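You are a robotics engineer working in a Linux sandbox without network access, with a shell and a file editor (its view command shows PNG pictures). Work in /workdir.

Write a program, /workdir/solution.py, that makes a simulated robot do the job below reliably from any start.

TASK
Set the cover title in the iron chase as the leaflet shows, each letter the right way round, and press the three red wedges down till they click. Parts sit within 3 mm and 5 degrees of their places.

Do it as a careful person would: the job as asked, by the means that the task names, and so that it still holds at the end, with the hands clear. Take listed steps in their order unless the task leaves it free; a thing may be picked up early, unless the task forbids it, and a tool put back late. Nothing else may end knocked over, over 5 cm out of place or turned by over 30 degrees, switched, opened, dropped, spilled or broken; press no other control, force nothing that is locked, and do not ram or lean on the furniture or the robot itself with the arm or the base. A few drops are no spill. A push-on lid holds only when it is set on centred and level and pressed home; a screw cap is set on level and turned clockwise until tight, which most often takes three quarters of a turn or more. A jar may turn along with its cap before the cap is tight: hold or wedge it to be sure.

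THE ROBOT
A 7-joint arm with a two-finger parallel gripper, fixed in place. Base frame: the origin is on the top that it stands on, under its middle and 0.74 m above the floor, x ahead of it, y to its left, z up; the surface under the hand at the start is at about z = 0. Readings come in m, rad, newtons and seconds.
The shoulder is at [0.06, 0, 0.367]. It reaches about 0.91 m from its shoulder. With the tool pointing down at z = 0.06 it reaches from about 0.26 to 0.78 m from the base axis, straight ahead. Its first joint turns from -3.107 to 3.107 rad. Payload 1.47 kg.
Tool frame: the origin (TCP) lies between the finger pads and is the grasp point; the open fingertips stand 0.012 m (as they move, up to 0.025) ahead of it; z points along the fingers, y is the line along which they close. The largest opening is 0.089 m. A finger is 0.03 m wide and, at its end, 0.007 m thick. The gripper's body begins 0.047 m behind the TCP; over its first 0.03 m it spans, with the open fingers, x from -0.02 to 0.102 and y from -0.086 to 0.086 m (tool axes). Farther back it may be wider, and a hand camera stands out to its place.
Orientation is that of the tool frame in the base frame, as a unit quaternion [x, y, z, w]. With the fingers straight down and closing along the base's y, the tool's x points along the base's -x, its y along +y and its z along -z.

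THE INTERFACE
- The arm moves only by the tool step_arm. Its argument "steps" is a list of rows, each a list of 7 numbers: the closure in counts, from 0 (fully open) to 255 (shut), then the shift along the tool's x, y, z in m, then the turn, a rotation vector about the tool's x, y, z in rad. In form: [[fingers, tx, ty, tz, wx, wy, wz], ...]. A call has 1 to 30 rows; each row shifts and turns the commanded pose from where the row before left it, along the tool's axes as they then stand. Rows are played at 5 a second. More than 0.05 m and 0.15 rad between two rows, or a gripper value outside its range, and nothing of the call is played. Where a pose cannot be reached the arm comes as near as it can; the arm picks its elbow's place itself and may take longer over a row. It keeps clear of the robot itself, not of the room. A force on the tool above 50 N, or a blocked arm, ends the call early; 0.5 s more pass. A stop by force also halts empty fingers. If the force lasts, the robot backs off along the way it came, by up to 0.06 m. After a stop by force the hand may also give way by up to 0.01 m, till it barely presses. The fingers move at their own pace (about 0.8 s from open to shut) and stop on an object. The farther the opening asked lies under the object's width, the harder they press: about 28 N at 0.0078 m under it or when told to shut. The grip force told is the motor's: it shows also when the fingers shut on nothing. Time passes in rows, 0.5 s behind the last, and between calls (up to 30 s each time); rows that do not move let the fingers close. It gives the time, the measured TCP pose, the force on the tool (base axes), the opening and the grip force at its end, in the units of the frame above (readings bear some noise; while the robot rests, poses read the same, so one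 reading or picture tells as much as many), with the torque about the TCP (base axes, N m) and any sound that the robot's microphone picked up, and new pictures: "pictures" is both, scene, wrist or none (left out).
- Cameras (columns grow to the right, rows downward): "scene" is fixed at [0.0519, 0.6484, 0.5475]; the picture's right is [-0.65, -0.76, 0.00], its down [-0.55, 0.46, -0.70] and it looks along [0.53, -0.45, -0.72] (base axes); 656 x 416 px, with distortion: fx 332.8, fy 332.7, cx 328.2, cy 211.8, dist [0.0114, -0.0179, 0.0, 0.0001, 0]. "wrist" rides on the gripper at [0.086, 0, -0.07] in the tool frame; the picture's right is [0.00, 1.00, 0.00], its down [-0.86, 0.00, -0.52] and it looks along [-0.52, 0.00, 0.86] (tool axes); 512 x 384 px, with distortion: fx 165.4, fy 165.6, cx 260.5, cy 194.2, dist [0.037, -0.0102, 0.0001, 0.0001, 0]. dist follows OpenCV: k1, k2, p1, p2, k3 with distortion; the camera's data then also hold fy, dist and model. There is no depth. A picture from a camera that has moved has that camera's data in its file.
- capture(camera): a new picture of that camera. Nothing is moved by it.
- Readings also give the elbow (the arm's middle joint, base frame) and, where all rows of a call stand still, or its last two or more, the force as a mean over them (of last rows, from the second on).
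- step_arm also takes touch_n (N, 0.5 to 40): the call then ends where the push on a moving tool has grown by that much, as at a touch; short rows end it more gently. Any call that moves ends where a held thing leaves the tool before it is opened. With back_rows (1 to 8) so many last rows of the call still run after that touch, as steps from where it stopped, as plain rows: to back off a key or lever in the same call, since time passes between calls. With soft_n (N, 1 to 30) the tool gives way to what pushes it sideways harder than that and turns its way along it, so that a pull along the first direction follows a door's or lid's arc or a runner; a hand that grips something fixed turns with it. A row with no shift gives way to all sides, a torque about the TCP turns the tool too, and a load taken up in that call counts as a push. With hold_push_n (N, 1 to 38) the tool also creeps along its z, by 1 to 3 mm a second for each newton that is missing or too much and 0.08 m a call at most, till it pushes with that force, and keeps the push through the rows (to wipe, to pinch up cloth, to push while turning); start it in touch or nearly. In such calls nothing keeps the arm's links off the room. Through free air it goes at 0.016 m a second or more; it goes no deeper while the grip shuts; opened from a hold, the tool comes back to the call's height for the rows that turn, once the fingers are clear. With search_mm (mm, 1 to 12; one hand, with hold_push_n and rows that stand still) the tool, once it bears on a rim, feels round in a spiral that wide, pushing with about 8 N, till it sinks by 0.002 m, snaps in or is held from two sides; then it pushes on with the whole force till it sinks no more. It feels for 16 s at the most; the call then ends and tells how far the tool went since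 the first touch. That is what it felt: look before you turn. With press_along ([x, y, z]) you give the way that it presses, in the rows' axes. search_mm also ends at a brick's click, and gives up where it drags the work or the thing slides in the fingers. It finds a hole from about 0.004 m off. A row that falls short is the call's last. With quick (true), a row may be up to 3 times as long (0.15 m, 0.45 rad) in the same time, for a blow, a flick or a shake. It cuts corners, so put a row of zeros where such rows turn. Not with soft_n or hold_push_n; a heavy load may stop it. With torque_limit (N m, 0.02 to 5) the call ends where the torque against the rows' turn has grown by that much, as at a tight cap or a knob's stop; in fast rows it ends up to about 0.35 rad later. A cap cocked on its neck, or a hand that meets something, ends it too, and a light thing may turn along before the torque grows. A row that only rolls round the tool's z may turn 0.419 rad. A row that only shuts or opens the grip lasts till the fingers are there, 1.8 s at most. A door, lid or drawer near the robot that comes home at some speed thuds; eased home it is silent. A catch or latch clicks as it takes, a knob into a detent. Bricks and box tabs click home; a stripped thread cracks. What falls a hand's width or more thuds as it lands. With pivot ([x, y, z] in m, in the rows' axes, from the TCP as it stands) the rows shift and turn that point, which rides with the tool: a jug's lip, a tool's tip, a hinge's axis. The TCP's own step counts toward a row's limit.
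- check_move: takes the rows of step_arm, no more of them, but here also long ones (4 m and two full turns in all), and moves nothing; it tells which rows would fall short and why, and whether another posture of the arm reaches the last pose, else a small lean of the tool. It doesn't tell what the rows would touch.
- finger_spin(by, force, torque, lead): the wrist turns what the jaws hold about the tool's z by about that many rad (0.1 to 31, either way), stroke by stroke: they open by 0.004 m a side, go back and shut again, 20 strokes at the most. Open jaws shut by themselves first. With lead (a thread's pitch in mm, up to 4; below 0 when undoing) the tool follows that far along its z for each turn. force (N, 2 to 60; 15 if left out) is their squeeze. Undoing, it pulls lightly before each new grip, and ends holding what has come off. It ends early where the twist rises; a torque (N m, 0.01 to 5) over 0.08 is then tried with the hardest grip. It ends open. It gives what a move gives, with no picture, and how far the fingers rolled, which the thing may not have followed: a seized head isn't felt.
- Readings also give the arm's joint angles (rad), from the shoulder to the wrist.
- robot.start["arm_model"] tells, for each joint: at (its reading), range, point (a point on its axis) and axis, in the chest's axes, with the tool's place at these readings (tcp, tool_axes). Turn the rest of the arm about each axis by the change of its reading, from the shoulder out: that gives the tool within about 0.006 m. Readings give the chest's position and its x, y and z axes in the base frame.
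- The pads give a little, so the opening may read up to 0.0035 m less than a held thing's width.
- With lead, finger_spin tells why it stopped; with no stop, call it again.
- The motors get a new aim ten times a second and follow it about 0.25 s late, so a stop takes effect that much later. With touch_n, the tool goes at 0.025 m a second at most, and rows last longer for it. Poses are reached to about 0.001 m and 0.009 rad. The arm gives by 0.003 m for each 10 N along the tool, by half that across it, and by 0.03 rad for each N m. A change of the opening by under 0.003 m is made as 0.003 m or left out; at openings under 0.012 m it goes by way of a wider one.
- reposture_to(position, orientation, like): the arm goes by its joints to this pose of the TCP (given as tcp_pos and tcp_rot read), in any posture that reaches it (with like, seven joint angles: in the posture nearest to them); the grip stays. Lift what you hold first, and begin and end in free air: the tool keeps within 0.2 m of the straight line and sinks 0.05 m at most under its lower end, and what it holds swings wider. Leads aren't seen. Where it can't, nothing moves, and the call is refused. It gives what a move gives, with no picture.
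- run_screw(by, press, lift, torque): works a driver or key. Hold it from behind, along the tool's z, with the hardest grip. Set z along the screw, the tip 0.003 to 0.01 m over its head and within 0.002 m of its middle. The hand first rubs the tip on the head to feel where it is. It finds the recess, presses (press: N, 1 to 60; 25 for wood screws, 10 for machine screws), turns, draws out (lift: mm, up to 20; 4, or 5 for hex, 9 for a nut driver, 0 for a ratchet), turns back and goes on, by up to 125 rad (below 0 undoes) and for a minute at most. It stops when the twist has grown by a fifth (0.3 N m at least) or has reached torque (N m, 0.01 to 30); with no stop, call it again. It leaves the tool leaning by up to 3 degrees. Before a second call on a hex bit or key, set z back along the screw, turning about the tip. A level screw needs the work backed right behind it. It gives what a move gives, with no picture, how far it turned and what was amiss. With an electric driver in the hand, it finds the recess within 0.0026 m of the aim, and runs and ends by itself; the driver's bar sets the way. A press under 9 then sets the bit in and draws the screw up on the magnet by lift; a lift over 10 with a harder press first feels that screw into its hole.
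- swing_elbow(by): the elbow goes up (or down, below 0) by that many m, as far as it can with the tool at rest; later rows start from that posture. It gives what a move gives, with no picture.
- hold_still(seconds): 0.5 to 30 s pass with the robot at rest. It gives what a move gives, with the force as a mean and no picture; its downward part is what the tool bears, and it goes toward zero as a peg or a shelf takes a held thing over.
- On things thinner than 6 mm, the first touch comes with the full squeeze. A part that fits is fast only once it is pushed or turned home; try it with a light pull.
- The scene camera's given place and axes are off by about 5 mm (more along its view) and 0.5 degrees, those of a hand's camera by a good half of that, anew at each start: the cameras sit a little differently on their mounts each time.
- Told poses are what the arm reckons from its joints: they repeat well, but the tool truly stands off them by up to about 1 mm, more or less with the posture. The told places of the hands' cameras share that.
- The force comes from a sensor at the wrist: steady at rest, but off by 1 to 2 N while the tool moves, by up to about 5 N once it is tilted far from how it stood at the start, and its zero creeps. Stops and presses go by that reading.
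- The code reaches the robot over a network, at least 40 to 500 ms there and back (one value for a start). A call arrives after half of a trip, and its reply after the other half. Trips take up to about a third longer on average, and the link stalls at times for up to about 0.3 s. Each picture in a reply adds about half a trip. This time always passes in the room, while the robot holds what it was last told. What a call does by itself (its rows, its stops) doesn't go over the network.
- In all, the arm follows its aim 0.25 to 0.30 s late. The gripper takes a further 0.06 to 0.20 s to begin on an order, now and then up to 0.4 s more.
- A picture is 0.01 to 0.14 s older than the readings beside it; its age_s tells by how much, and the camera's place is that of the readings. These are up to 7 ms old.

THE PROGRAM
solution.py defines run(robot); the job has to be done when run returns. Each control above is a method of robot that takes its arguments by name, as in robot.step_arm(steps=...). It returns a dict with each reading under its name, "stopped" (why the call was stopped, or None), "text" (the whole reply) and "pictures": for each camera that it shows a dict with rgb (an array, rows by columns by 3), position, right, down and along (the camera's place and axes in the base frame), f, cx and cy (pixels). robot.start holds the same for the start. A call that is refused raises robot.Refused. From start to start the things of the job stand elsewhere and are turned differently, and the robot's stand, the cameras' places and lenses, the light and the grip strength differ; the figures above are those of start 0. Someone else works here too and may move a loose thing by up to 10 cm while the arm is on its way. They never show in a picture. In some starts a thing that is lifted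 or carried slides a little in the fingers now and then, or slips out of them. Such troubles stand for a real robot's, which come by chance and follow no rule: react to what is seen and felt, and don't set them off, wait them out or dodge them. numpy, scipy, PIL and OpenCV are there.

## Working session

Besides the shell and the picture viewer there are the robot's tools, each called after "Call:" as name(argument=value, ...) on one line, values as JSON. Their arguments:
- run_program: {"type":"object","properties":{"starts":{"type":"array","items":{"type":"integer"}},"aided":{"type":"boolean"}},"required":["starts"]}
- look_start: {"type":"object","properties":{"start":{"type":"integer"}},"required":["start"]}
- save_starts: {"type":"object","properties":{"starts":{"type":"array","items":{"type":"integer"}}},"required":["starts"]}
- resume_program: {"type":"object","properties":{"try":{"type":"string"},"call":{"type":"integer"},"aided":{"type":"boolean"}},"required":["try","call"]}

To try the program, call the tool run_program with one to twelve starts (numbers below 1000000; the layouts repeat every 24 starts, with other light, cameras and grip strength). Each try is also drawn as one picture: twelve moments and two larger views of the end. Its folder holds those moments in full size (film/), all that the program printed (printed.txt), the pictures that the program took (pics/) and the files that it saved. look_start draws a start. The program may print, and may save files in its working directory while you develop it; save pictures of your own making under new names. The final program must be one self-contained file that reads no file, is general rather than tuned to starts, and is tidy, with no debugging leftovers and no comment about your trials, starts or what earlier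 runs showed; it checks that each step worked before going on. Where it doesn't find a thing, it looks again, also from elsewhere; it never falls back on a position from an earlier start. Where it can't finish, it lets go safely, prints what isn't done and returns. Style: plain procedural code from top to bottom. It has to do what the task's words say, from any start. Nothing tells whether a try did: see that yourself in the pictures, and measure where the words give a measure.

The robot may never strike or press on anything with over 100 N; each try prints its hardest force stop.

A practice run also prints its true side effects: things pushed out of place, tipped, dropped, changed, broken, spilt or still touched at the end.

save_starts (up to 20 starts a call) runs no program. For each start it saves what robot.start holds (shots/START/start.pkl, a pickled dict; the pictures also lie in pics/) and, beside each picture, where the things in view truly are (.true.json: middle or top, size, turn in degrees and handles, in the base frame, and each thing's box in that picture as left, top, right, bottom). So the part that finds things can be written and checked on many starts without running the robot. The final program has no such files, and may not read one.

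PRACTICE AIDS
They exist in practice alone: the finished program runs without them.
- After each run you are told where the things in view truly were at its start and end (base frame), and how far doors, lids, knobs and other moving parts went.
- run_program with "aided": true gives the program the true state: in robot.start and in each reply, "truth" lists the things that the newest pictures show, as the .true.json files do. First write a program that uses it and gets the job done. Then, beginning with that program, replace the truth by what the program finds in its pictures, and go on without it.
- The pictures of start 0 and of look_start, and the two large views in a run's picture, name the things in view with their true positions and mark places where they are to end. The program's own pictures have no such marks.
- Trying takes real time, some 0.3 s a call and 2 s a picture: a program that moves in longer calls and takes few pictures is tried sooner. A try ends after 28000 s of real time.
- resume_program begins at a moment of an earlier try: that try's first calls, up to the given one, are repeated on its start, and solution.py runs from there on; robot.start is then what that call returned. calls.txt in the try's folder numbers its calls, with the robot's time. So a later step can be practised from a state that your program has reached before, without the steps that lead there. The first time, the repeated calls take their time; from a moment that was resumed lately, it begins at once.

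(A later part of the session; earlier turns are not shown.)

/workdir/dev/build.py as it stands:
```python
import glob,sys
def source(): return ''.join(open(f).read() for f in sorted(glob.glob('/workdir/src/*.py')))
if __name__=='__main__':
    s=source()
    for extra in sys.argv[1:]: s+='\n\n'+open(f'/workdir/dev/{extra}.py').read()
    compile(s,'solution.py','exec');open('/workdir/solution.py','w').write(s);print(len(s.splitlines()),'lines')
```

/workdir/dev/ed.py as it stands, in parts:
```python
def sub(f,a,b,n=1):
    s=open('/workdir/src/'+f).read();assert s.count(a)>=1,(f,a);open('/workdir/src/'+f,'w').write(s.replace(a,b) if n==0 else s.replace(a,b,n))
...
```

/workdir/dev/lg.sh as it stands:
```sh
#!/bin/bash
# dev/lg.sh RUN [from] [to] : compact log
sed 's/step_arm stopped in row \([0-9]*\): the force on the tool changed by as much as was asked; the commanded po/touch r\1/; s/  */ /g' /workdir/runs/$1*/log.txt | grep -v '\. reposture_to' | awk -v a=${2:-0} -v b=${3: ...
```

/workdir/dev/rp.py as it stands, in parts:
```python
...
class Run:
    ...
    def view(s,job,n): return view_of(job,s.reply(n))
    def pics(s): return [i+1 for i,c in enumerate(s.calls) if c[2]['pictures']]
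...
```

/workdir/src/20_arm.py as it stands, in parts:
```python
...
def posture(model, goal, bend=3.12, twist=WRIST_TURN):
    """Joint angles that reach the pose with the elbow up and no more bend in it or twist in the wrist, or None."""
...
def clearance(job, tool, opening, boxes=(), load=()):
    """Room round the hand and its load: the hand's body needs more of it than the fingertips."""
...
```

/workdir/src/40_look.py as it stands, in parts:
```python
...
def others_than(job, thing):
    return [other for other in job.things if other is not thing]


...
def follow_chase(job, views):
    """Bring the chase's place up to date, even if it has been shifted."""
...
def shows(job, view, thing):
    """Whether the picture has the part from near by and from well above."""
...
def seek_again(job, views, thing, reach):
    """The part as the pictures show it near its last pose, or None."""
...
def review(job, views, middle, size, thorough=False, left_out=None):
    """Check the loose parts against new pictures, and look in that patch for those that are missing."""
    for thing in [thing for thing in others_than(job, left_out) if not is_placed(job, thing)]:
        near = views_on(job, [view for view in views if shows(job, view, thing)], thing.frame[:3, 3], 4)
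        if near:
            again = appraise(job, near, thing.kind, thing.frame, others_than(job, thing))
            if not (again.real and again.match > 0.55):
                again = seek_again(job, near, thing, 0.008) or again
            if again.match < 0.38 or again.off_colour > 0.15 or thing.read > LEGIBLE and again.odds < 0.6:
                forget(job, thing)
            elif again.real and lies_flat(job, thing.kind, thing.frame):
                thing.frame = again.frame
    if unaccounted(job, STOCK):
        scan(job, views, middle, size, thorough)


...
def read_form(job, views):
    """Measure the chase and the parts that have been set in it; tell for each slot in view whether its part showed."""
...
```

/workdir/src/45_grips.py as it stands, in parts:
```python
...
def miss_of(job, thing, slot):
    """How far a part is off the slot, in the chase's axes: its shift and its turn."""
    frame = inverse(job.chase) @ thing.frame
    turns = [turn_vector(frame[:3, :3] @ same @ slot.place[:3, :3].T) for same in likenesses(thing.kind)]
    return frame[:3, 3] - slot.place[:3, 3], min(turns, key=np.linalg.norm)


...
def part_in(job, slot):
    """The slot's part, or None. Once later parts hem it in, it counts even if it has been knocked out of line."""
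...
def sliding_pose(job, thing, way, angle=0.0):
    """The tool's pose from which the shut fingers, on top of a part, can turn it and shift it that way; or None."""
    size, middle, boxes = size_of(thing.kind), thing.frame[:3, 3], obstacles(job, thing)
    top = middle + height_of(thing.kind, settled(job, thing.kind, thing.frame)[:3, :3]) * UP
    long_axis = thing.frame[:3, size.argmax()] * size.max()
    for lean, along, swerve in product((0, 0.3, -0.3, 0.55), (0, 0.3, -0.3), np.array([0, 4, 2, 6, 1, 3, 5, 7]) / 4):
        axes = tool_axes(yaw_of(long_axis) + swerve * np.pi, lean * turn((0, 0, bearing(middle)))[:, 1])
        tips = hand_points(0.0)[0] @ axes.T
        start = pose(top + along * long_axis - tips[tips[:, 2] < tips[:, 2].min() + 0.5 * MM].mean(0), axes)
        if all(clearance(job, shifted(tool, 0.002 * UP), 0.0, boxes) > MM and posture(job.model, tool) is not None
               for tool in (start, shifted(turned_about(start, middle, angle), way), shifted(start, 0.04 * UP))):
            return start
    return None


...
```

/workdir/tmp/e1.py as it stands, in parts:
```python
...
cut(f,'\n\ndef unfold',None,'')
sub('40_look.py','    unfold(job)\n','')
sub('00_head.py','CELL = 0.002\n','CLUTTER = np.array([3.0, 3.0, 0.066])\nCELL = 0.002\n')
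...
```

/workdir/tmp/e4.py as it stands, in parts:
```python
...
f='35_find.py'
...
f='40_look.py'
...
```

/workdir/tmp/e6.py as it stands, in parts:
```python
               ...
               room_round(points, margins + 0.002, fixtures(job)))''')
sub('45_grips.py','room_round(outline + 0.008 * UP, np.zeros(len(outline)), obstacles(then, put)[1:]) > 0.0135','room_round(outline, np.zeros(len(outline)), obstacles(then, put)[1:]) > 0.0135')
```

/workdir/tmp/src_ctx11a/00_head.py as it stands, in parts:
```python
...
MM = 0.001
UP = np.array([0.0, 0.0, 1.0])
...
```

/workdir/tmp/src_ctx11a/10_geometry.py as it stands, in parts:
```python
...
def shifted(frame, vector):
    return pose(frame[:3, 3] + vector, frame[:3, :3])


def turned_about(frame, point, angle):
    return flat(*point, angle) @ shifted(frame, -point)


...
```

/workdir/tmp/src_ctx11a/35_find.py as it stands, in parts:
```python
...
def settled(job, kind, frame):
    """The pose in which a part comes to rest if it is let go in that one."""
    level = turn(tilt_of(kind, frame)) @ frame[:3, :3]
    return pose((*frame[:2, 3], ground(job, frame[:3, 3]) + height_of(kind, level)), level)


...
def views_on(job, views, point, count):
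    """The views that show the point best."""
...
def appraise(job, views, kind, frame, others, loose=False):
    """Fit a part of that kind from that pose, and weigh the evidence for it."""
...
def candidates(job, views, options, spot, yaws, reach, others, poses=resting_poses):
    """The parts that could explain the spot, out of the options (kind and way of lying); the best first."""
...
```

```bash
cd /workdir && cat dev/rp.py; cat tmp/f6.py | head -40; sed -n 1,205p src/30_sight.py
```

```text
import sys;sys.path.insert(0,'/workdir/dev')
from env import *
class Run:
    def __init__(s,n):
        s.dir=glob.glob(f'/workdir/runs/{n}*')[0];d=pickle.load(open(s.dir+'/dbg.pkl','rb'));s.calls,s.snap=d['calls'],d['snap']
    def reply(s,n):
        r=dict(s.calls[n-1][2]);r['pictures']={c:{**p,'rgb':cv2.imread(s.file(n))[:,:,::-1].copy()} for c,p in r['pictures'].items()};return r
    def file(s,n): return sorted(glob.glob(s.dir+'/pics/*_wrist.png'),key=lambda f:int(f.split('/')[-1].split('_')[0]))[::-1][s.pics()[::-1].index(n)]
    def job(s,n):
        k=max(k for k in s.snap if k<=n);j=Record(**pickle.loads(s.snap[k]));j.reply=s.reply(k);j.robot=None
        for a,b in zip(j.slots,j.slots[1:]+[Record(begun=False)]): a.hemmed=b.begun and a.kind not in WEDGES;a.pushes=tuple(LEFTWARDS if p[0] else UPWARDS for p in a.pushes)
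        return j
    def view(s,job,n): return view_of(job,s.reply(n))
    def pics(s): return [i+1 for i,c in enumerate(s.calls) if c[2]['pictures']]
    def show(s,job,n,scale=2,crop=None):
        v=s.view(job,n);return draw(v,[(form_of('chase',0.004),job.chase)]+[(form_of(t.kind,0.002),t.frame) for t in job.things],scale,crop)
import sys;sys.path.insert(0,'/workdir/dev')
from rp import *
R=Run(sys.argv[1]);ns=[int(a) for a in sys.argv[2:]]
ims=[]
for n in ns:
    job=R.job(n);v=R.view(job,n)
    xs,ys=np.meshgrid(np.arange(-0.11,0.11,0.0004),np.arange(0.085,-0.085,-0.0004))
    im=br(sample(v.rgb,pixels(v,carry(job.chase,np.stack([xs,ys,0*xs+0.015],-1)))));im=np.ascontiguousarray(im)
    cv2.putText(im,str(n),(5,20),0,0.7,(255,255,0),2);ims.append(im)
while len(ims)%2: ims.append(ims[0]*0)
cv2.imwrite('tmp/a.png',np.vstack([np.hstack(ims[i:i+2]) for i in range(0,len(ims),2)]))


# ---------------------------------------------------------------- pictures

def blurred(image, sigma):
    if np.iscomplexobj(image):
        return blurred(image.real, sigma) + 1j * blurred(image.imag, sigma)
    return cv2.GaussianBlur(image, (0, 0), sigma)


def slope(image):
    """The gradient, as a complex number for each pixel."""
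    return (cv2.Scharr(image, -1, 1, 0) + 1j * cv2.Scharr(image, -1, 0, 1)) / 32


def view_of(job, reply, camera="wrist"):
    """A picture without distortion, with its edges and with the hand masked out."""
    picture = reply["pictures"][camera]
    lens = np.array([[picture["f"], 0, picture["cx"]], [0, picture["fy"], picture["cy"]], [0, 0, 1.0]])
    height, width = picture["rgb"].shape[:2]
    maps = cv2.initUndistortRectifyMap(lens, np.array(picture["dist"]), None, lens, (width, height), cv2.CV_32FC1)
    rgb = cv2.remap(np.float32(picture["rgb"]), *maps, cv2.INTER_CUBIC, borderMode=cv2.BORDER_REPLICATE)
    rgb = blurred(np.maximum(rgb, 0), 0.6)
    axes = np.array([picture["right"], picture["down"], picture["along"]]).T
    view = Record(lens=lens, told=pose(picture["position"], Rotation.from_matrix(axes).as_matrix()),
                  mount=job.mount if camera == "wrist" else np.eye(4))
    free = np.uint8((maps[0] > 2) & (maps[0] < width - 3) & (maps[1] > 2) & (maps[1] < height - 3))
    if camera == "wrist":
        free[HAND_ROW:] = 0
        for low, high in finger_boxes(reply["opening"]):
            for side in (1, -1):
                corners = pixels(view, carry(tool_pose(reply), lattice(low, high, 1) * [1, side, 1]))
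                hull = cv2.convexHull(np.int32(np.c_[corners.real, corners.imag]))
                cv2.fillConvexPoly(free, hull, 0)
    view.free = np.float32(cv2.erode(free, np.ones((7, 7))))
    red, green, blue = cv2.split(rgb)
    light = (red + green + blue) / 3
    floor = 0.7 + 0.02 * blurred(cv2.dilate(light, np.ones((7, 7))), 2)
    edges = sum(slope(tone) ** 2 for tone in (light, 1.4 * (red - green), 1.2 * (green - blue)))
    view.edges = np.complex64(edges / (np.abs(edges) + np.sqrt(np.abs(edges)) * floor + floor ** 2))
    view.wood = (red + green) / 2 - blue + 0.25 * light
    ink = slope(view.wood)
    view.ink = np.complex64(ink / (np.abs(ink) + 1.5 * floor))
    view.soft = Record(edges=blurred(view.edges, 1.1), ink=blurred(view.ink, 1.1))
    view.chroma = -np.diff(np.log(blurred(rgb, 0.8) + 5))
    return view


def eye_of(view):
    return view.told @ view.mount


def pixels(view, points):
    """Where points show, as column + 1j * row."""
    rays = carry(inverse(eye_of(view)), points) @ view.lens.T
    return np.complex64((rays[..., 0] + 1j * rays[..., 1]) / np.maximum(rays[..., 2], 1e-3))


def sample(image, places):
    """The image's values at those places; zero outside it."""
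    if np.iscomplexobj(image):
        return sample(image.view(np.float32).reshape(*image.shape, 2), places).view(np.complex64)[..., 0]
    rows = np.complex64(places).reshape(-1, places.shape[-1], 1).view(np.float32)
    values = cv2.remap(image, rows, None, cv2.INTER_LINEAR)
    return values.reshape(places.shape + image.shape[2:])


def hidden(points, eye, boxes):
    """Which points lie behind one of the boxes."""
    behind = np.zeros(len(points), bool)
    for frame, size in boxes:
        start = carry(inverse(frame), points)
        way = carry(inverse(frame), eye) - start + 1e-9
        half = np.asarray(size) / 2 - 0.5 * MM
        near, far = np.sort([(-half - start) / way, (half - start) / way], axis=0)
        behind |= (far.min(1) > np.maximum(near.max(1), 0)) & (near.max(1) < 1)
    return behind


def trace(view, form, frames):
    """The form's edge points: where they are, where they show, their normals there and how well they show."""
    axes, middle = frames[..., :3, :3], frames[..., None, :3, 3]
    points = form.points @ axes.swapaxes(-1, -2) + middle
    places = pixels(view, points)
    tangents = pixels(view, points + MM * form.along @ axes.swapaxes(-1, -2)) - places
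    normals = np.complex64(1j * tangents / (np.abs(tangents) + 1e-9))
    sight = (eye_of(view)[:3, 3] - points) @ axes
    first, second = ((faces * sight).sum(-1) / np.linalg.norm(sight, axis=-1) for faces in form.faces)
    shown = np.where(form.inked, (first > 0.25) & (second > 0), np.maximum(first, second) > 0.05)
    return points, places, normals, shown * np.minimum(np.abs(tangents), 1.5) * sample(view.free, places)


def response(view, inked, places, normals):
    """How much of an edge with those normals the picture has at the places, from -1 to 1."""
    normals = normals.conj()[:, None]
    return np.where(inked[:, None], sample(view.ink, places) * normals, sample(view.edges, places) * normals ** 2).real


def fit(views, form, frame, prior, boxes=(), spreads=(2.0, 1.2, 0.7, 0.5), mount=None):
    """Move the frame till the form's edges lie on the pictures' edges.

    prior(frame) gives the change that would suit what is known beforehand, and its weights.
    With a mount, the camera's place on the hand is corrected as well."""
    offsets = np.linspace(-3, 3, 25)
    for spread in spreads:
        slopes, profiles, weights = [], [], []
        for view in views:
            points, places, normals, shown = trace(view, form, frame)
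            eye = eye_of(view)
            shown = shown * ~hidden(points, eye[:3, 3], boxes)
            keep = shown > 0.05
            if not keep.any():
                continue
            points, places, normals = points[keep], places[keep], normals[keep]
            drift = ((pixels(view, points + MM * np.eye(3)[:, None]) - places) * normals.conj()).real.T / MM
            width = np.maximum(spread * MM * np.linalg.norm(drift, axis=1), 0.8)
            on_mount = -np.c_[drift @ eye[:3, :3], np.cross(points - eye[:3, 3], drift) @ eye[:3, :3]]
            slopes.append(np.c_[drift, np.cross(points - frame[:3, 3], drift), on_mount] / width[:, None])
            across = places[:, None] + (normals * width)[:, None] * offsets
            profiles.append(np.maximum(response(view, form.inked[keep], across, normals), 0) ** 3)
            weights.append(np.minimum(shown[keep], 1))
        if not slopes:
            break
        count = 6 if mount is None else 12
        slopes, profiles, weights = np.concatenate(slopes)[:, :count], np.concatenate(profiles), np.concatenate(weights)
        wish, firmness = prior(frame)
        if mount is not None:
            wish = np.r_[wish, -mount[:3, 3], -turn_vector(mount[:3, :3])]
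            firmness = block_diag(firmness, np.diag(np.repeat([0.003, 0.006], 3) ** -2.0))
        change = np.zeros(count)
        for _ in range(5):
            chance = profiles * np.exp(-0.5 * (offsets - (slopes @ change)[:, None]) ** 2)
            total = chance.sum(1) + 1e-9
            weighted = slopes.T * weights * total / (total + 0.3)
            pull = weighted @ (chance @ offsets / total) + firmness @ wish
            change = np.linalg.solve(weighted @ slopes + firmness, pull)
        frame = pose(frame[:3, 3] + change[:3], turn(change[3:6]) @ frame[:3, :3])
        if mount is not None:
            mount[:] = mount @ pose(change[6:9], turn(change[9:]))
    return frame


def scores_of(view, form, frames, shifts):
    """How well the form matches the picture in each of the frames, moved by each of the shifts."""
    points, _, normals, shown = trace(view, form, frames)
    which, index = np.nonzero(shown > 0.05)
    if not len(which):
        return 0
    to_rays = view.lens @ eye_of(view)[:3, :3].T
    rays = np.float32(to_rays @ (points[which, index] - eye_of(view)[:3, 3]).T)[..., None] \
        + np.float32(to_rays @ shifts.T)[:, None]
    places = (rays[0] + 1j * rays[1]) / np.maximum(rays[2], 1e-3)
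    match = response(view.soft, form.inked[index], places, normals[which, index]) - 0.2
    return csr_matrix((shown[which, index], (which, np.arange(len(which)))), (len(frames), len(which))) @ match


def search(views, form, frames, reach, step):
    """Slide each frame over the bench; give the frames where they match best, best first, and their scores."""
    ticks = np.arange(-round(reach / step), round(reach / step) + 1) * step
    shifts = np.array(list(product(ticks, ticks, [0])))
    scores = np.zeros((len(frames), len(shifts)))
    batch = 1 + 400_000 // (len(form.points) * (len(shifts) + 30))
    for view, first in product(views, range(0, len(frames), batch)):
        scores[first:first + batch] += scores_of(view, form, frames[first:first + batch], shifts)
    order = np.argsort(-scores.max(1))
    return [(scores[i].max(), shifted(frames[i], shifts[scores[i].argmax()])) for i in order]


def support(views, form, frame, boxes=()):
    """How well the pictures bear out the form's edges: the mean match, and how much of them shows."""
    total = seen = 1e-6
    for view in views:
        points, places, normals, shown = trace(view, form, frame)
        shown = shown * ~hidden(points, eye_of(view)[:3, 3], boxes)
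        across = places[:, None] + normals[:, None] * np.float32([-0.5, 0, 0.5])
        total += shown @ response(view, form.inked, across, normals).max(1)
        seen += shown.sum()
    return total / seen, seen


@lru_cache(None)
def face_of(kind):
    """Points on a block's face, and how much bare wood there is at each."""
    size = size_of(kind)
    ticks = [np.arange(-half + 0.75 * MM, half - 0.5 * MM, 0.5 * MM) for half in size[:2] / 2]
    grid = np.stack(np.meshgrid(*ticks), -1)
    wood = np.ones(grid.shape[:2], np.float32)
    cv2.fillPoly(wood, [np.int32((outline - grid[0, 0]) / (0.5 * MM) * 8) for outline in glyph_of(kind)], 0, shift=3)
    points = np.dstack([grid, np.full(wood.shape, size[2] / 2 - RELIEF / 3)])
    return points[::2, ::2].reshape(-1, 3), blurred(wood, 1.2)[::2, ::2].ravel()


def legibility(views, kind, frame):
    """How well the block's face reads as that letter, and the odds for it: even, if no view shows the face."""
    points, wood = face_of(kind)
    total, weight, doubt = 0.0, 0.0, 0.02
    for view in views:
        sight = eye_of(view)[:3, 3] - frame[:3, 3]
        facing = sight @ frame[:3, 2] / np.linalg.norm(sight)
        places = pixels(view, carry(frame, points))
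        if facing > 0.35 and sample(view.free, places).mean() > 0.9:
            share = facing ** 4 * (0.12 / np.linalg.norm(sight)) ** 2
            total += share * cv2.matchTemplate(sample(view.wood, places), wood, cv2.TM_CCOEFF_NORMED).item()
            weight += share
    return total / (weight + doubt), max(0.5, (total / 0.55 + doubt) / (weight + doubt))
```

```bash
cd /workdir && export OMP_NUM_THREADS=1 OPENBLAS_NUM_THREADS=1 && cat > tmp/g1.py <<'EOF'
import sys;sys.path.insert(0,'/workdir/dev')
from rp import *
R=Run('054_start315');ns=[n for n in R.pics() if 1085<n<=1096][-4:];print(ns)
job=R.job(1096);views=[R.view(job,n) for n in ns];follow_chase(job,views)
slot=job.slots[2];t=part_in(job,slot);print(miss_of(job,t,slot), t.examined)
near=views_on(job,[v for v in views if shows(job,v,t)],t.frame[:3,3],3);print(len(near))
def d(f): m=miss_of(job,f,slot);print(np.round(m[0]*1e3,1),np.round(np.degrees(m[1]),1),'match %.2f read %.2f merit %.1f'%(f.match,f.read,f.merit))
o=others_than(job,t)
d(appraise(job,near,'E',t.frame,o));d(seek_again(job,near,t,0.014))
for c in candidates(job,near,[('E',t.frame[:3,:3])],t.frame[:3,3],np.arange(-0.2,0.21,0.05),0.014,o): d(c)
EOF
python tmp/g1.py
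```

```text
[1090, 1092, 1094, 1096]
(array([-0.,  0.,  0.]), array([0.09, 0.05, 0.02])) False
2
[-0.1  0.5  0.1] [ 3.9  2.2 -0.3] match 0.68 read 0.91 merit 165.9
[-0.1  0.5  0.1] [ 3.9  2.2 -0.3] match 0.68 read 0.91 merit 165.9
[-0.1  0.5  0.2] [ 4.   2.2 -0.3] match 0.68 read 0.91 merit 168.7
[-0.1  0.5  0.2] [ 4.   2.2 -0.3] match 0.68 read 0.91 merit 168.7
[-0.1  0.5  0.2] [ 4.   2.2 -0.3] match 0.68 read 0.91 merit 168.7
[-0.1  0.3 -0.2] [ 2.8  1.8 -0.3] match 0.68 read 0.91 merit 163.8
[-0.1  0.3 -0.2] [ 2.8  1.8 -0.3] match 0.68 read 0.91 merit 163.8
```

```bash
cd /workdir && export OMP_NUM_THREADS=1 OPENBLAS_NUM_THREADS=1 && PYTHONPATH=dev python - <<'EOF'
from ed import *
sub('40_look.py','''        if near:
            found = seek_again(job, near, expected,''','''        if near:
            expected.frame = settled(job, slot.kind, expected.frame)
            found = seek_again(job, near, expected,''')
sub('45_grips.py','''        if all(clearance(job, shifted(tool, 0.002 * UP), 0.0, boxes) > MM and posture(job.model, tool) is not None
               for tool in (start, shifted(turned_about(start, middle, angle), way), shifted(start, 0.04 * UP))):
            return start''','''        path = [shifted(turned_about(start, middle, angle * t), way * t) for t in np.linspace(0, 1, 5)]
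        if all(clearance(job, shifted(tool, 0.002 * UP), 0.0, boxes) > MM and posture(job.model, tool) is not None
               for tool in path + [shifted(start, 0.04 * UP)]):
            return start''')
EOF
cat > tmp/g1.py <<'EOF'
import sys;sys.path.insert(0,'/workdir/dev')
from rp import *
R=Run('054_start315');ns=[n for n in R.pics() if 1085<n<=1096][-4:];print(ns)
job=R.job(1096);views=[R.view(job,n) for n in ns]
for s,g in read_form(job,views):
    m=miss_of(job,part_in(job,s),s);print(s.kind,g,np.round(m[0]*1e3,1),np.round(np.degrees(m[1]),1))
EOF
python tmp/g1.py; python tmp/p5.py 2>&1 | grep -E "slide|STUCK"; python dev/build.py dbg
```

```text
[1090, 1092, 1094, 1096]
long bar True [ 0.  -0.2 -0. ] [ 0.  -0.   0.1]
N True [ 0.4 -0.   0.1] [-0.  -0.   0.4]
E True [-0.1 -0.1  0.2] [-0.   0.   0.1]
D True [-0.1 -0.2  0. ] [0.  0.  0.3]
R True [ 0.2 -0.1  0.1] [ 0.   0.  -0.6]
A True [0.3 0.  0.2] [-0. -0.  0.]
G True [ 0.7 -0.1  0.2] [ 0.  -0.   0.6]
thin strip True [0.  0.1 0.1] [ 0.  -0.   0.1]
* True [ 0.1 -0.1  0.1] [-0.   0.   0.3]
Y True [ 0.4 -0.1  0.2] [ 0.   0.  -0.1]
R True [ 0.1 -0.   0.1] [-0.   0.  -0.9]
A True [0.1 0.  0.1] [-0.   0.  -0.4]
I True [ 0.4 -0.   0. ] [-0.  -0.  -1.1]
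D True [0.3 0.  0. ] [-0.  -0.   0.6]
* True [1.  0.1 0.2] [-0.  -0.   0.1]
long bar True [ 0.  -0.  -0.1] [ 0.  -0.  -0.2]
side bar True [-0.3 -0.  -0.3] [ 0.   0.  -0.4]
short wedge True [-0.3 -0.4  0.2] [-0.   0.   0.7]
short wedge True [ 0.7 -0.2  0.2] [-0.  -0.   1.1]
long wedge True [ 0.4 -0.   0.3] [-0.  -0.  -0.3]
  long bar [198. 117.  15.] {'slide40': 1, 'slide60': 6, 'stage': 1} 18s
2271 lines
```

Call:
run_program(starts=[320,323,324,326,330,331,333,335])

```text
start 320: the program ran to its end; ended at 1309 s after 554 calls; force stops 0; side effects: none; picture: runs/055_start320/film.png
truly, at the start (base frame, m): iron chase middle [0.3, 0.29, 0.014], turned -90.0 degrees; letter n block middle [0.176, 0.407, 0.018], turned -150.0 degrees; letter e block middle [0.293, 0.526, 0.018], turned 157.0 degrees; letter d block middle [0.409, 0.386, 0.018], turned -102.0 degrees; letter r block middle [0.352, 0.636, 0.018], turned -82.0 degrees; letter a block middle [0.467, 0.598, 0.018], turned 120.0 degrees; letter g block middle [0.158, 0.591, 0.018], turned 173.0 degrees; flower block middle [0.398, 0.221, 0.018], turned -176.0 degrees; letter y block middle [0.339, 0.457, 0.018], turned -121.0 degrees; letter r block middle [0.261, 0.419, 0.018], turned 177.0 degrees; letter a block middle [0.161, 0.485, 0.018], turned 144.0 degrees; letter i block middle [0.388, 0.483, 0.018], turned 14.0 degrees; letter d block middle [0.239, 0.603, 0.018], turned -28.0 degrees; flower block middle [0.358, 0.148, 0.018], turned 108.0 degrees; long bar middle [0.452, 0.097, 0.015], turned 73.0 degrees; long bar middle [0.3, 0.061, 0.015], turned 101.0 degrees
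truly, at the end (base frame, m): iron chase middle [0.3, 0.29, 0.014], turned -90.0 degrees; letter n block middle [0.329, 0.362, 0.021], turned -90.0 degrees; letter e block middle [0.329, 0.342, 0.021], turned -90.0 degrees; letter d block middle [0.329, 0.321, 0.021], turned -90.0 degrees; letter r block middle [0.291, 0.325, 0.021], turned -90.0 degrees; letter a block middle [0.291, 0.303, 0.021], turned -90.0 degrees; letter g block middle [0.329, 0.254, 0.021], turned -90.0 degrees; flower block middle [0.291, 0.365, 0.021], turned 90.0 degrees; letter y block middle [0.291, 0.347, 0.021], turned -90.0 degrees; letter r block middle [0.329, 0.3, 0.021], turned -90.0 degrees; letter a block middle [0.329, 0.277, 0.021], turned -90.0 degrees; letter i block middle [0.291, 0.285, 0.021], turned 90.0 degrees; letter d block middle [0.291, 0.268, 0.021], turned -90.0 degrees; flower block middle [0.291, 0.25, 0.021], turned 90.0 degrees; long bar middle [0.269, 0.308, 0.018], turned 90.0 degrees; long bar middle [0.352, 0.308, 0.018], turned 90.0 degrees
The title is set and the wedges have clicked.
cpu 48 mem 332 real 1503 s, sim 1309 s, troubles 0

start 323: the program ran to its end; ended at 1519 s after 687 calls; force stops 0; side effects: none; picture: runs/055_start323/film.png
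truly, at the start (base frame, m): iron chase middle [0.291, 0.205, 0.014], turned -91.0 degrees; letter n block middle [0.405, 0.396, 0.018], turned 108.0 degrees; letter e block middle [0.401, 0.225, 0.018], turned 174.0 degrees; letter d block middle [0.263, 0.358, 0.018], turned 87.0 degrees; letter r block middle [0.455, 0.526, 0.018], turned 154.0 degrees; letter a block middle [0.42, 0.446, 0.018], turned -174.0 degrees; letter g block middle [0.146, 0.458, 0.017], turned -150.0 degrees; flower block middle [0.292, 0.556, 0.018], turned -21.0 degrees; letter y block middle [0.332, 0.634, 0.018], turned -55.0 degrees; letter r block middle [0.481, 0.58, 0.018], turned -94.0 degrees; letter a block middle [0.346, 0.586, 0.018], turned 86.0 degrees; letter i block middle [0.219, 0.631, 0.018], turned -96.0 degrees; letter d block middle [0.26, 0.449, 0.018], turned -149.0 degrees; flower block middle [0.489, 0.426, 0.016], turned 100.0 degrees; long bar middle [0.436, -0.117, 0.015], turned 28.0 degrees; long bar middle [0.297, -0.015, 0.015], turned -93.0 degrees
truly, at the end (base frame, m): iron chase middle [0.291, 0.206, 0.014], turned -91.0 degrees; letter n block middle [0.321, 0.277, 0.021], turned 89.0 degrees; letter e block middle [0.321, 0.257, 0.021], turned -91.0 degrees; letter d block middle [0.321, 0.236, 0.021], turned -91.0 degrees; letter r block middle [0.32, 0.215, 0.021], turned -91.0 degrees; letter a block middle [0.32, 0.192, 0.021], turned -91.0 degrees; letter g block middle [0.319, 0.17, 0.021], turned -91.0 degrees; flower block middle [0.281, 0.166, 0.021], turned 89.0 degrees; letter y block middle [0.283, 0.263, 0.021], turned -91.0 degrees; letter r block middle [0.283, 0.241, 0.021], turned -91.0 degrees; letter a block middle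 [0.282, 0.218, 0.021], turned -91.0 degrees; letter i block middle [0.282, 0.201, 0.021], turned -91.0 degrees; letter d block middle [0.281, 0.184, 0.021], turned -91.0 degrees; flower block middle [0.283, 0.281, 0.021], turned 89.0 degrees; long bar middle [0.26, 0.224, 0.018], turned 89.0 degrees; long bar middle [0.343, 0.222, 0.018], turned 89.0 degrees
Looking again: a flower block is not where it was.
Looking again: the held thing left the tool; the commanded pose is now the measured one.
The title is set and the wedges have clicked.
cpu 60 mem 331 real 1754 s, sim 1519 s, troubles 2

start 324: the program ran to its end; ended at 1465 s after 639 calls; force stops 0; side effects: none; picture: runs/055_start324/film.png
truly, at the start (base frame, m): iron chase middle [0.326, 0.225, 0.014], turned -87.0 degrees; letter n block middle [0.435, 0.651, 0.018], turned 178.0 degrees; letter e block middle [0.444, 0.366, 0.018], turned -7.0 degrees; letter d block middle [0.229, 0.397, 0.018], turned -37.0 degrees; letter r block middle [0.437, 0.43, 0.018], turned 126.0 degrees; letter a block middle [0.145, 0.454, 0.015], turned -105.0 degrees; letter g block middle [0.376, 0.649, 0.018], turned -73.0 degrees; flower block middle [0.355, 0.564, 0.018], turned 149.0 degrees; letter y block middle [0.198, 0.329, 0.018], turned -59.0 degrees; letter r block middle [0.292, 0.409, 0.018], turned 130.0 degrees; letter a block middle [0.355, 0.487, 0.018], turned 52.0 degrees; letter i block middle [0.339, 0.376, 0.018], turned -41.0 degrees; letter d block middle [0.181, 0.566, 0.018], turned -158.0 degrees; flower block middle [0.311, 0.687, 0.018], turned 0.0 degrees; long bar middle [0.42, 0.02, 0.015], turned -87.0 degrees; long bar middle [0.333, -0.024, 0.015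], turned -70.0 degrees
truly, at the end (base frame, m): iron chase middle [0.327, 0.225, 0.014], turned -87.0 degrees; letter n block middle [0.351, 0.298, 0.021], turned -87.0 degrees; letter e block middle [0.352, 0.278, 0.021], turned -87.0 degrees; letter d block middle [0.353, 0.258, 0.021], turned -87.0 degrees; letter r block middle [0.315, 0.259, 0.021], turned -87.0 degrees; letter a block middle [0.316, 0.237, 0.021], turned -87.0 degrees; letter g block middle [0.357, 0.191, 0.021], turned -87.0 degrees; flower block middle [0.313, 0.299, 0.021], turned 93.0 degrees; letter y block middle [0.314, 0.281, 0.021], turned -87.0 degrees; letter r block middle [0.355, 0.236, 0.021], turned -87.0 degrees; letter a block middle [0.356, 0.214, 0.021], turned -87.0 degrees; letter i block middle [0.317, 0.219, 0.021], turned -87.0 degrees; letter d block middle [0.318, 0.203, 0.021], turned -87.0 degrees; flower block middle [0.319, 0.185, 0.021], turned 93.0 degrees; long bar middle [0.377, 0.246, 0.018], turned -87.0 degrees; long bar middle [0.294, 0.241, 0.018], turned 93.0 degrees
Looking again: the letter G does not show in its place.
Looking again: the thin strip does not show in its place.
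Looking again: the thin strip does not show in its place.
The title is set and the wedges have clicked.
cpu 59 mem 328 real 1696 s, sim 1465 s, troubles 3

start 326: the program ran to its end; ended at 1462 s after 654 calls; force stops 0; side effects: none; picture: runs/055_start326/film.png
truly, at the start (base frame, m): iron chase middle [0.288, 0.299, 0.014], turned -4.0 degrees; letter n block middle [0.341, 0.476, 0.018], turned -58.0 degrees; letter e block middle [0.407, 0.168, 0.018], turned -124.0 degrees; letter d block middle [0.144, 0.384, 0.015], turned 46.0 degrees; letter r block middle [0.345, 0.715, 0.018], turned -118.0 degrees; letter a block middle [0.17, 0.711, 0.018], turned 154.0 degrees; letter g block middle [0.32, 0.649, 0.018], turned 179.0 degrees; flower block middle [0.428, 0.365, 0.018], turned 70.0 degrees; letter y block middle [0.282, 0.705, 0.018], turned -26.0 degrees; letter r block middle [0.161, 0.477, 0.018], turned -12.0 degrees; letter a block middle [0.279, 0.503, 0.018], turned -84.0 degrees; letter i block middle [0.418, 0.31, 0.018], turned -24.0 degrees; letter d block middle [0.216, 0.42, 0.018], turned -42.0 degrees; flower block middle [0.183, 0.651, 0.018], turned 61.0 degrees; long bar middle [0.453, -0.005, 0.015], turned -24.0 degrees; long bar middle [0.341, 0.067, 0.015], turned 89.0 degrees
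truly, at the end (base frame, m): iron chase middle [0.288, 0.299, 0.014], turned -4.0 degrees; letter n block middle [0.218, 0.333, 0.021], turned 176.0 degrees; letter e block middle [0.238, 0.331, 0.021], turned -4.0 degrees; letter d block middle [0.309, 0.289, 0.021], turned -4.0 degrees; letter r block middle [0.253, 0.292, 0.021], turned -4.0 degrees; letter a block middle [0.275, 0.291, 0.021], turned -4.0 degrees; letter g block middle [0.325, 0.326, 0.021], turned -4.0 degrees; flower block middle [0.213, 0.295, 0.021], turned -4.0 degrees; letter y block middle [0.231, 0.294, 0.021], turned -4.0 degrees; letter r block middle [0.28, 0.329, 0.021], turned -4.0 degrees; letter a block middle [0.303, 0.327, 0.021], turned -4.0 degrees; letter i block middle [0.293, 0.29, 0.021], turned -4.0 degrees; letter d block middle [0.259, 0.33, 0.021], turned -4.0 degrees; flower block middle [0.327, 0.288, 0.021], turned -4.0 degrees; long bar middle [0.268, 0.269, 0.018], turned -4.0 degrees; long bar middle [0.274, 0.352, 0.018], turned -4.0 degrees
Looking again: the letter G does not show in its place.
Looking again: the letter G does not show in its place.
Looking again: the letter R does not show in its place.
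The title is set and the wedges have clicked.
cpu 61 mem 333 real 1691 s, sim 1462 s, troubles 3

start 330: the program ran to its end; ended at 1607 s after 706 calls; force stops 0; side effects: none; picture: runs/055_start330/film.png
truly, at the start (base frame, m): iron chase middle [0.37, -0.073, 0.014], turned 133.0 degrees; letter n block middle [0.664, 0.11, 0.018], turned 121.0 degrees; letter e block middle [0.547, 0.063, 0.018], turned -109.0 degrees; letter d block middle [0.544, -0.089, 0.018], turned -121.0 degrees; letter r block middle [0.725, 0.344, 0.011], turned -140.0 degrees; letter a block middle [0.631, 0.348, 0.018], turned 62.0 degrees; letter g block middle [0.669, 0.39, 0.015], turned -72.0 degrees; flower block middle [0.751, 0.25, 0.018], turned 120.0 degrees; letter y block middle [0.585, 0.127, 0.018], turned 123.0 degrees; letter r block middle [0.646, 0.25, 0.018], turned 110.0 degrees; letter a block middle [0.323, 0.097, 0.018], turned 50.0 degrees; letter i block middle [0.418, 0.179, 0.018], turned -134.0 degrees; letter d block middle [0.752, 0.102, 0.018], turned -81.0 degrees; flower block middle [0.472, 0.122, 0.018], turned 13.0 degrees; long bar middle [0.16, -0.29, 0.015], turned 168.0 degrees; long bar middle [0.238, -0.243, 0.015], turned -66.0 degrees
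truly, at the end (base frame, m): iron chase middle [0.371, -0.073, 0.014], turned 133.0 degrees; letter n block middle [0.399, -0.145, 0.021], turned 133.0 degrees; letter e block middle [0.385, -0.131, 0.021], turned 133.0 degrees; letter d block middle [0.371, -0.116, 0.021], turned 133.0 degrees; letter r block middle [0.401, -0.092, 0.021], turned 133.0 degrees; letter a block middle [0.386, -0.076, 0.021], turned 133.0 degrees; letter g block middle [0.325, -0.067, 0.021], turned 133.0 degrees; flower block middle [0.35, -0.038, 0.021], turned 133.0 degrees; letter y block middle [0.416, -0.108, 0.021], turned 133.0 degrees; letter r block middle [0.356, -0.1, 0.021], turned 133.0 degrees; letter a block middle [0.341, -0.083, 0.021], turned 133.0 degrees; letter i block middle [0.374, -0.063, 0.021], turned 133.0 degrees; letter d block middle [0.363, -0.051, 0.021], turned 133.0 degrees; flower block middle [0.428, -0.122, 0.021], turned -47.0 degrees; long bar middle [0.406, -0.064, 0.018], turned 133.0 degrees; long bar middle [0.345, -0.121, 0.018], turned -47.0 degrees
Looking again: the held thing left the tool; the commanded pose is now the measured one.
The title is set and the wedges have clicked.
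cpu 69 mem 339 real 1792 s, sim 1607 s, troubles 1

start 331: the program ran to its end; ended at 1780 s after 717 calls; force stops 0; side effects: none; picture: runs/055_start331/film.png
truly, at the start (base frame, m): iron chase middle [0.34, -0.3, 0.014], turned -180.0 degrees; letter n block middle [0.577, -0.386, 0.018], turned 174.0 degrees; letter e block middle [0.658, -0.405, 0.018], turned 11.0 degrees; letter d block middle [0.561, -0.32, 0.018], turned -106.0 degrees; letter r block middle [0.457, -0.176, 0.018], turned -157.0 degrees; letter a block middle [0.392, -0.162, 0.018], turned -73.0 degrees; letter g block middle [0.75, -0.342, 0.018], turned -139.0 degrees; flower block middle [0.304, -0.464, 0.018], turned 55.0 degrees; letter y block middle [0.667, -0.475, 0.018], turned -65.0 degrees; letter r block middle [0.749, -0.186, 0.018], turned -173.0 degrees; letter a block middle [0.697, -0.361, 0.018], turned 90.0 degrees; letter i block middle [0.592, -0.478, 0.018], turned 131.0 degrees; letter d block middle [0.66, -0.147, 0.016], turned 19.0 degrees; flower block middle [0.708, -0.282, 0.018], turned -141.0 degrees; long bar middle [-0.09, -0.418, 0.015], turned 108.0 degrees; long bar middle [0.022, -0.468, 0.015], turned 88.0 degrees
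truly, at the end (base frame, m): iron chase middle [0.341, -0.3, 0.014], turned 180.0 degrees; letter n block middle [0.412, -0.329, 0.021], turned 180.0 degrees; letter e block middle [0.392, -0.329, 0.021], turned 180.0 degrees; letter d block middle [0.372, -0.329, 0.021], turned 180.0 degrees; letter r block middle [0.35, -0.329, 0.021], turned 180.0 degrees; letter a block middle [0.328, -0.329, 0.021], turned 180.0 degrees; letter g block middle [0.305, -0.329, 0.021], turned 180.0 degrees; flower block middle [0.415, -0.291, 0.021], turned 0.0 degrees; letter y block middle [0.397, -0.291, 0.021], turned 180.0 degrees; letter r block middle [0.375, -0.291, 0.021], turned 180.0 degrees; letter a block middle [0.353, -0.291, 0.021], turned 180.0 degrees; letter i block middle [0.335, -0.291, 0.021], turned 180.0 degrees; letter d block middle [0.319, -0.291, 0.021], turned 180.0 degrees; flower block middle [0.301, -0.291, 0.021], turned 180.0 degrees; long bar middle [0.358, -0.269, 0.018], turned 180.0 degrees; long bar middle [0.358, -0.352, 0.018], turned 180.0 degrees
Looking again: the held thing left the tool; the commanded pose is now the measured one.
Looking again: the held thing left the tool; the commanded pose is now the measured one.
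Looking again: stopped in row 7: the held thing left the tool; the commanded pose is now the measured one.
Looking again: stopped in row 5: the held thing left the tool; the commanded pose is now the measured one.
Looking again: the side bar does not go into its place.
The title is set and the wedges have clicked.
cpu 63 mem 332 real 1966 s, sim 1780 s, troubles 5

start 333: the program ran to its end; ended at 1491 s after 547 calls; force stops 0; side effects: none; picture: runs/055_start333/film.png
truly, at the start (base frame, m): iron chase middle [0.368, -0.04, 0.014], turned -136.0 degrees; letter n block middle [0.514, -0.035, 0.018], turned 128.0 degrees; letter e block middle [0.49, -0.126, 0.018], turned -174.0 degrees; letter d block middle [0.613, 0.094, 0.018], turned 110.0 degrees; letter r block middle [0.466, 0.27, 0.015], turned 139.0 degrees; letter a block middle [0.554, 0.05, 0.018], turned -146.0 degrees; letter g block middle [0.44, 0.133, 0.018], turned 16.0 degrees; flower block middle [0.405, -0.201, 0.018], turned -158.0 degrees; letter y block middle [0.554, -0.064, 0.018], turned -149.0 degrees; letter r block middle [0.452, 0.222, 0.018], turned 135.0 degrees; letter a block middle [0.539, 0.286, 0.018], turned 11.0 degrees; letter i block middle [0.527, 0.213, 0.018], turned 107.0 degrees; letter d block middle [0.62, 0.308, 0.018], turned 28.0 degrees; flower block middle [0.706, 0.242, 0.018], turned -87.0 degrees; long bar middle [0.257, -0.421, 0.014], turned -176.0 degrees; long bar middle [0.218, -0.201, 0.015], turned -137.0 degrees
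truly, at the end (base frame, m): iron chase middle [0.369, -0.04, 0.014], turned -136.0 degrees; letter n block middle [0.44, -0.01, 0.021], turned 44.0 degrees; letter e block middle [0.426, -0.024, 0.021], turned -136.0 degrees; letter d block middle [0.411, -0.039, 0.021], turned -136.0 degrees; letter r block middle [0.387, -0.009, 0.021], turned -136.0 degrees; letter a block middle [0.38, -0.07, 0.021], turned -136.0 degrees; letter g block middle [0.364, -0.085, 0.021], turned -136.0 degrees; flower block middle [0.416, 0.019, 0.021], turned -136.0 degrees; letter y block middle [0.403, 0.006, 0.021], turned -136.0 degrees; letter r block middle [0.396, -0.054, 0.021], turned -136.0 degrees; letter a block middle [0.371, -0.025, 0.021], turned -136.0 degrees; letter i block middle [0.359, -0.037, 0.021], turned 44.0 degrees; letter d block middle [0.347, -0.049, 0.021], turned -136.0 degrees; flower block middle [0.334, -0.061, 0.021], turned -136.0 degrees; long bar middle [0.359, -0.005, 0.018], turned -136.0 degrees; long bar middle [0.417, -0.064, 0.018], turned 44.0 degrees
The title is set and the wedges have clicked.
cpu 51 mem 332 real 1689 s, sim 1491 s, troubles 0

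start 335: the program ran to its end; ended at 1702 s after 694 calls; force stops 0; side effects: none; picture: runs/055_start335/film.png
truly, at the start (base frame, m): iron chase middle [0.3, 0.34, 0.014], turned -90.0 degrees; letter n block middle [0.434, 0.336, 0.018], turned 52.0 degrees; letter e block middle [0.167, 0.554, 0.018], turned 17.0 degrees; letter d block middle [0.424, 0.622, 0.018], turned 32.0 degrees; letter r block middle [0.379, 0.764, 0.018], turned 16.0 degrees; letter a block middle [0.264, 0.547, 0.018], turned 131.0 degrees; letter g block middle [0.325, 0.742, 0.018], turned 144.0 degrees; flower block middle [0.161, 0.639, 0.018], turned 122.0 degrees; letter y block middle [0.16, 0.684, 0.018], turned -68.0 degrees; letter r block middle [0.306, 0.692, 0.018], turned 70.0 degrees; letter a block middle [0.432, 0.503, 0.018], turned 59.0 degrees; letter i block middle [0.146, 0.752, 0.015], turned 56.0 degrees; letter d block middle [0.464, 0.422, 0.018], turned -97.0 degrees; flower block middle [0.292, 0.214, 0.018], turned 120.0 degrees; long bar middle [0.41, 0.178, 0.015], turned -95.0 degrees; long bar middle [0.149, 0.351, 0.015], turned -152.0 degrees
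truly, at the end (base frame, m): iron chase middle [0.301, 0.34, 0.014], turned -90.0 degrees; letter n block middle [0.329, 0.412, 0.021], turned 90.0 degrees; letter e block middle [0.329, 0.392, 0.021], turned -90.0 degrees; letter d block middle [0.291, 0.319, 0.021], turned -90.0 degrees; letter r block middle [0.291, 0.375, 0.021], turned -90.0 degrees; letter a block middle [0.291, 0.353, 0.021], turned -90.0 degrees; letter g block middle [0.329, 0.305, 0.021], turned -90.0 degrees; flower block middle [0.291, 0.301, 0.021], turned 90.0 degrees; letter y block middle [0.291, 0.397, 0.021], turned -90.0 degrees; letter r block middle [0.329, 0.35, 0.021], turned -90.0 degrees; letter a block middle [0.329, 0.328, 0.021], turned -90.0 degrees; letter i block middle [0.291, 0.335, 0.021], turned 90.0 degrees; letter d block middle [0.329, 0.372, 0.021], turned -90.0 degrees; flower block middle [0.291, 0.415, 0.021], turned 90.0 degrees; long bar middle [0.269, 0.358, 0.018], turned -90.0 degrees; long bar middle [0.352, 0.358, 0.018], turned -90.0 degrees
Looking again: the short wedge is not where it was.
The title is set and the wedges have clicked.
cpu 65 mem 329 real 1875 s, sim 1702 s, troubles 1
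```

```bash
cd /workdir; for r in 324 326; do echo "--- $r"; dev/lg.sh 055_start$r | grep -B1 "TROUBLE" | cut -c1-130; done; n=$(dev/lg.sh 055_start331 | grep "does not go" | head -1 | awk '{print $1}'); dev/lg.sh 055_start331 $((n-22)) $((n+30)) | grep -vE "chase \[|hold_still|free_hand|recover|refresh" | cut -c1-150;  n=$(dev/lg.sh 054_start319 | grep "does not go" | head -1 | awk '{print $1}'); dev/lg.sh 054_start319 $((n-14)) $((n+1)) | grep -E "in hand|lowered|took" | cut -c1-150
```

```text
--- 324
 298 697.6 form G[ 2.2 -0.4 1.1] *[ 1.7 -0.5 0.1] (9)
 298 697.6 TROUBLE in look_at_slot : the letter G does not show in its place
--
 461 1073.5 form G[1.8 0.2 0.4] th[2.2 0.9 0.3] (14)
 461 1073.5 TROUBLE in look_at_slot : the thin strip does not show in its place
--
 493 1154.4 form th[2.4 1.0 0.0] *[1.6 0.5 0.1] (9)
 493 1154.4 TROUBLE in look_at_slot : the thin strip does not show in its place
--- 326
 260 597.2 form lo[ 2.1 -0.0 0.0] G[2.5 0.2 0.4] *[1.6 0.4 0.3] (9)
 260 597.2 TROUBLE in look_at_slot : the letter G does not show in its place
--
 311 709.3 form lo[ 1.8 -0.1 0.1] G[2.2 0.2 0.5] Y[1.8 0.3 0.2] (9)
 311 709.3 TROUBLE in look_at_slot : the letter G does not show in its place
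--
 535 1227.0 form RUNSEEN (17)
 535 1227.0 TROUBLE in look_at_slot : the letter R does not show in its place
 559 1401.4 pushed to [-0.0 1.0 0.0] force [ 0.3 -0.3 -0.4]
 561 1406.0 form G[1.6 0.5 0.0] th[1.2 1.0 0.2] (16)
 561 1406.0 -> miss [0.0 0.3 0.1] 0.1 deg things 23
 561 1406.0 advance <side bar>
 561 1406.0 inspect [side bar [ 122.4 -359.2 14.9] m0.74 r0.00]
 563 1409.7 set_in [side bar [ 121.3 -359.6 14.9] m0.74 r0.00] <side bar>
 569 1428.9 took: opening 15.2 width 16.0 q [-1.3 0.1 0.0 2.7 0.0 0.4 1.5]
 571 1431.9 in hand [0.2 0.0 8.2] [ 0.0 -10.5 0.1]
 572 1431.9 ! touch r23 [-0.4 -0.2 -0.8]
 572 1437.5 lowered: off [0.1 0.5 5.1] [-0.1 0.2 -0.0] q [-0.3 0.4 -0.6 2.8 -0.7 -0.1 1.5]
 575 1442.3 in hand [-0.2 0.2 -0.8] [ 0.3 0.5 -0.2]
 576 1442.3 ! touch r23 [ 0.1 -0.5 0.4]
 576 1447.9 lowered: off [-0.1 1.0 5.1] [ 0.2 0.0 -0.2] q [-0.6 0.4 -0.3 2.7 -1.3 -0.0 1.9]
 579 1452.4 in hand [-0.1 0.1 -0.2] [0.1 0.6 0.0]
 580 1452.4 ! touch r23 [ 0.2 -0.4 -0.1]
 580 1458.3 lowered: off [-0.0 0.4 4.8] [0.0 0.1 0.1] q [-0.7 0.4 -0.3 2.7 -1.3 0.0 1.9]
 581 1460.4 TROUBLE in set_in : the side bar does not go into its place
 583 1464.1 set_down_here
 583 1464.1 forget [side bar [ 144.6 -409.1 87.6] m0.74 r0.00]
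 585 1471.7 ! touch r9s [-0.3 -0.4 0.0]
 587 1477.9 look_round
 593 1491.0 scan for ['side bar'] found [side bar [ 144.7 -408.3 14.9] m0.75 r0.00]
 593 1491.0 look_round
 599 1506.8 form lo[ 1.1 -0.2 0.2] N[0.1 0.4 0.2] E[-0.3 0.5 0.3] D[-0.2 0.5 2.6] R[0.1 0.5 0.9] A[0.1 0.5 1.1] G[1.2 0.3 0.5] th[1.2 0.7 0.0] *[0.5 0
 599 1506.8 advance <side bar>
 599 1506.8 inspect [side bar [ 144.7 -408.3 14.9] m0.75 r0.00]
 601 1512.2 set_in [side bar [ 144.4 -408.9 14.9] m0.75 r0.00] <side bar>
 607 1528.5 took: opening 14.8 width 16.0 q [-1.2 0.2 -0.1 2.6 0.0 0.4 0.7]
 609 1532.6 in hand [1.7 0.1 1.8] [ 0.2 -2.2 0.1]
 610 1532.6 ! touch r28 [-0.6 0.0 0.3]
 610 1539.3 lowered: off [-0.6 -0.4 1.6] [-0.1 0.1 0.0] q [-0.8 0.3 -0.0 2.7 -0.3 0.0 1.0]
 900 2270.7 took: opening 15.3 width 16.0 q [ 0.4 0.1 0.2 2.8 -0.0 0.3 -1.2]
 902 2273.0 in hand [1.6 0.3 0.8] [ 0.3 -1.1 0.6]
 903 2278.7 lowered: off [-0.2 -0.1 5.3] [ 0.1 -0.1 -0.1] q [ 0.5 0.3 0.0 2.7 0.0 0.1 -1.2]
 906 2282.9 in hand [ 0.6 -0.3 0.7] [-0.3 -0.2 -0.1]
 907 2288.6 lowered: off [0.1 0.6 4.6] [-0.1 -0.2 -0.0] q [ 0.5 0.3 0.0 2.7 0.1 0.1 -1.3]
 910 2292.9 in hand [ 0.2 0.2 -0.2] [ 0.3 -0.4 -0.1]
 911 2298.6 lowered: off [ 0.4 -0.5 5.4] [-0.2 -0.2 0.1] q [ 0.5 0.3 0.1 2.7 0.1 0.1 -1.3]
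```

```bash
cd /workdir && cp -r src tmp/src_ctx11b && python dev/build.py && awk 'length>120{print FILENAME": "FNR}' solution.py; python -m pyflakes solution.py 2>&1 | head; python - <<'EOF'
import ast,re
s=open('/workdir/solution.py').read();t=ast.parse(s)
names=[n.name for n in t.body if isinstance(n,(ast.FunctionDef,ast.ClassDef))]
for n in t.body:
    if isinstance(n,ast.Assign):
        for x in ast.walk(n.targets[0]):
            if isinstance(x,ast.Name): names.append(x.id)
    if isinstance(n,(ast.Import,ast.ImportFrom)): names+=[a.asname or a.name for a in n.names]
print('unused:',[n for n in names if len(re.findall(r'\b'+n+r'\b',s))<2])
for f in ast.walk(t):
    if isinstance(f,ast.FunctionDef):
        loads={x.id for x in ast.walk(f) if isinstance(x,ast.Name) and isinstance(x.ctx,ast.Load)}
        st={x.id for x in ast.walk(f) if isinstance(x,ast.Name) and isinstance(x.ctx,ast.Store)}|{a.arg for a in f.args.args}
        if st-loads-{'_'}: print(f.name,st-loads-{'_'})
print([l for l in s.splitlines() if '#' in l and not l.startswith('# ---')])
print(re.findall(r'open\(|pickle|truth|import os',s))
EOF
```

```text
2177 lines
python3.13: No module named pyflakes
unused: ['run']
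["# The robot: first joint's axis, stand, gripper and hand camera.", '# The bench.', '# The chase: its outside, the bed between its walls, and the ribs that guide the wedges.', '# The parts, in mm. A letter block has its width and the outline of its mirrored face.', "# The leaflet's two lines as they stand in the chase, and all that lies on the bench.", '# Ranges of redness and of yellowness, as against the mat.', "        drop = max(0, slant - 1.07)  # what the hand can't lean, the part tips by itself once it is let go", '    if job.held.kind in WEDGES:  # one view tells too little of so plain a shape, and its taper forgives much', '    move(job, [leg(shifted(job.aim, 0.0012 * UP), step=0.0006, rest=2)])  # let go under load, a part may spring over']
['open(', 'open(']
```

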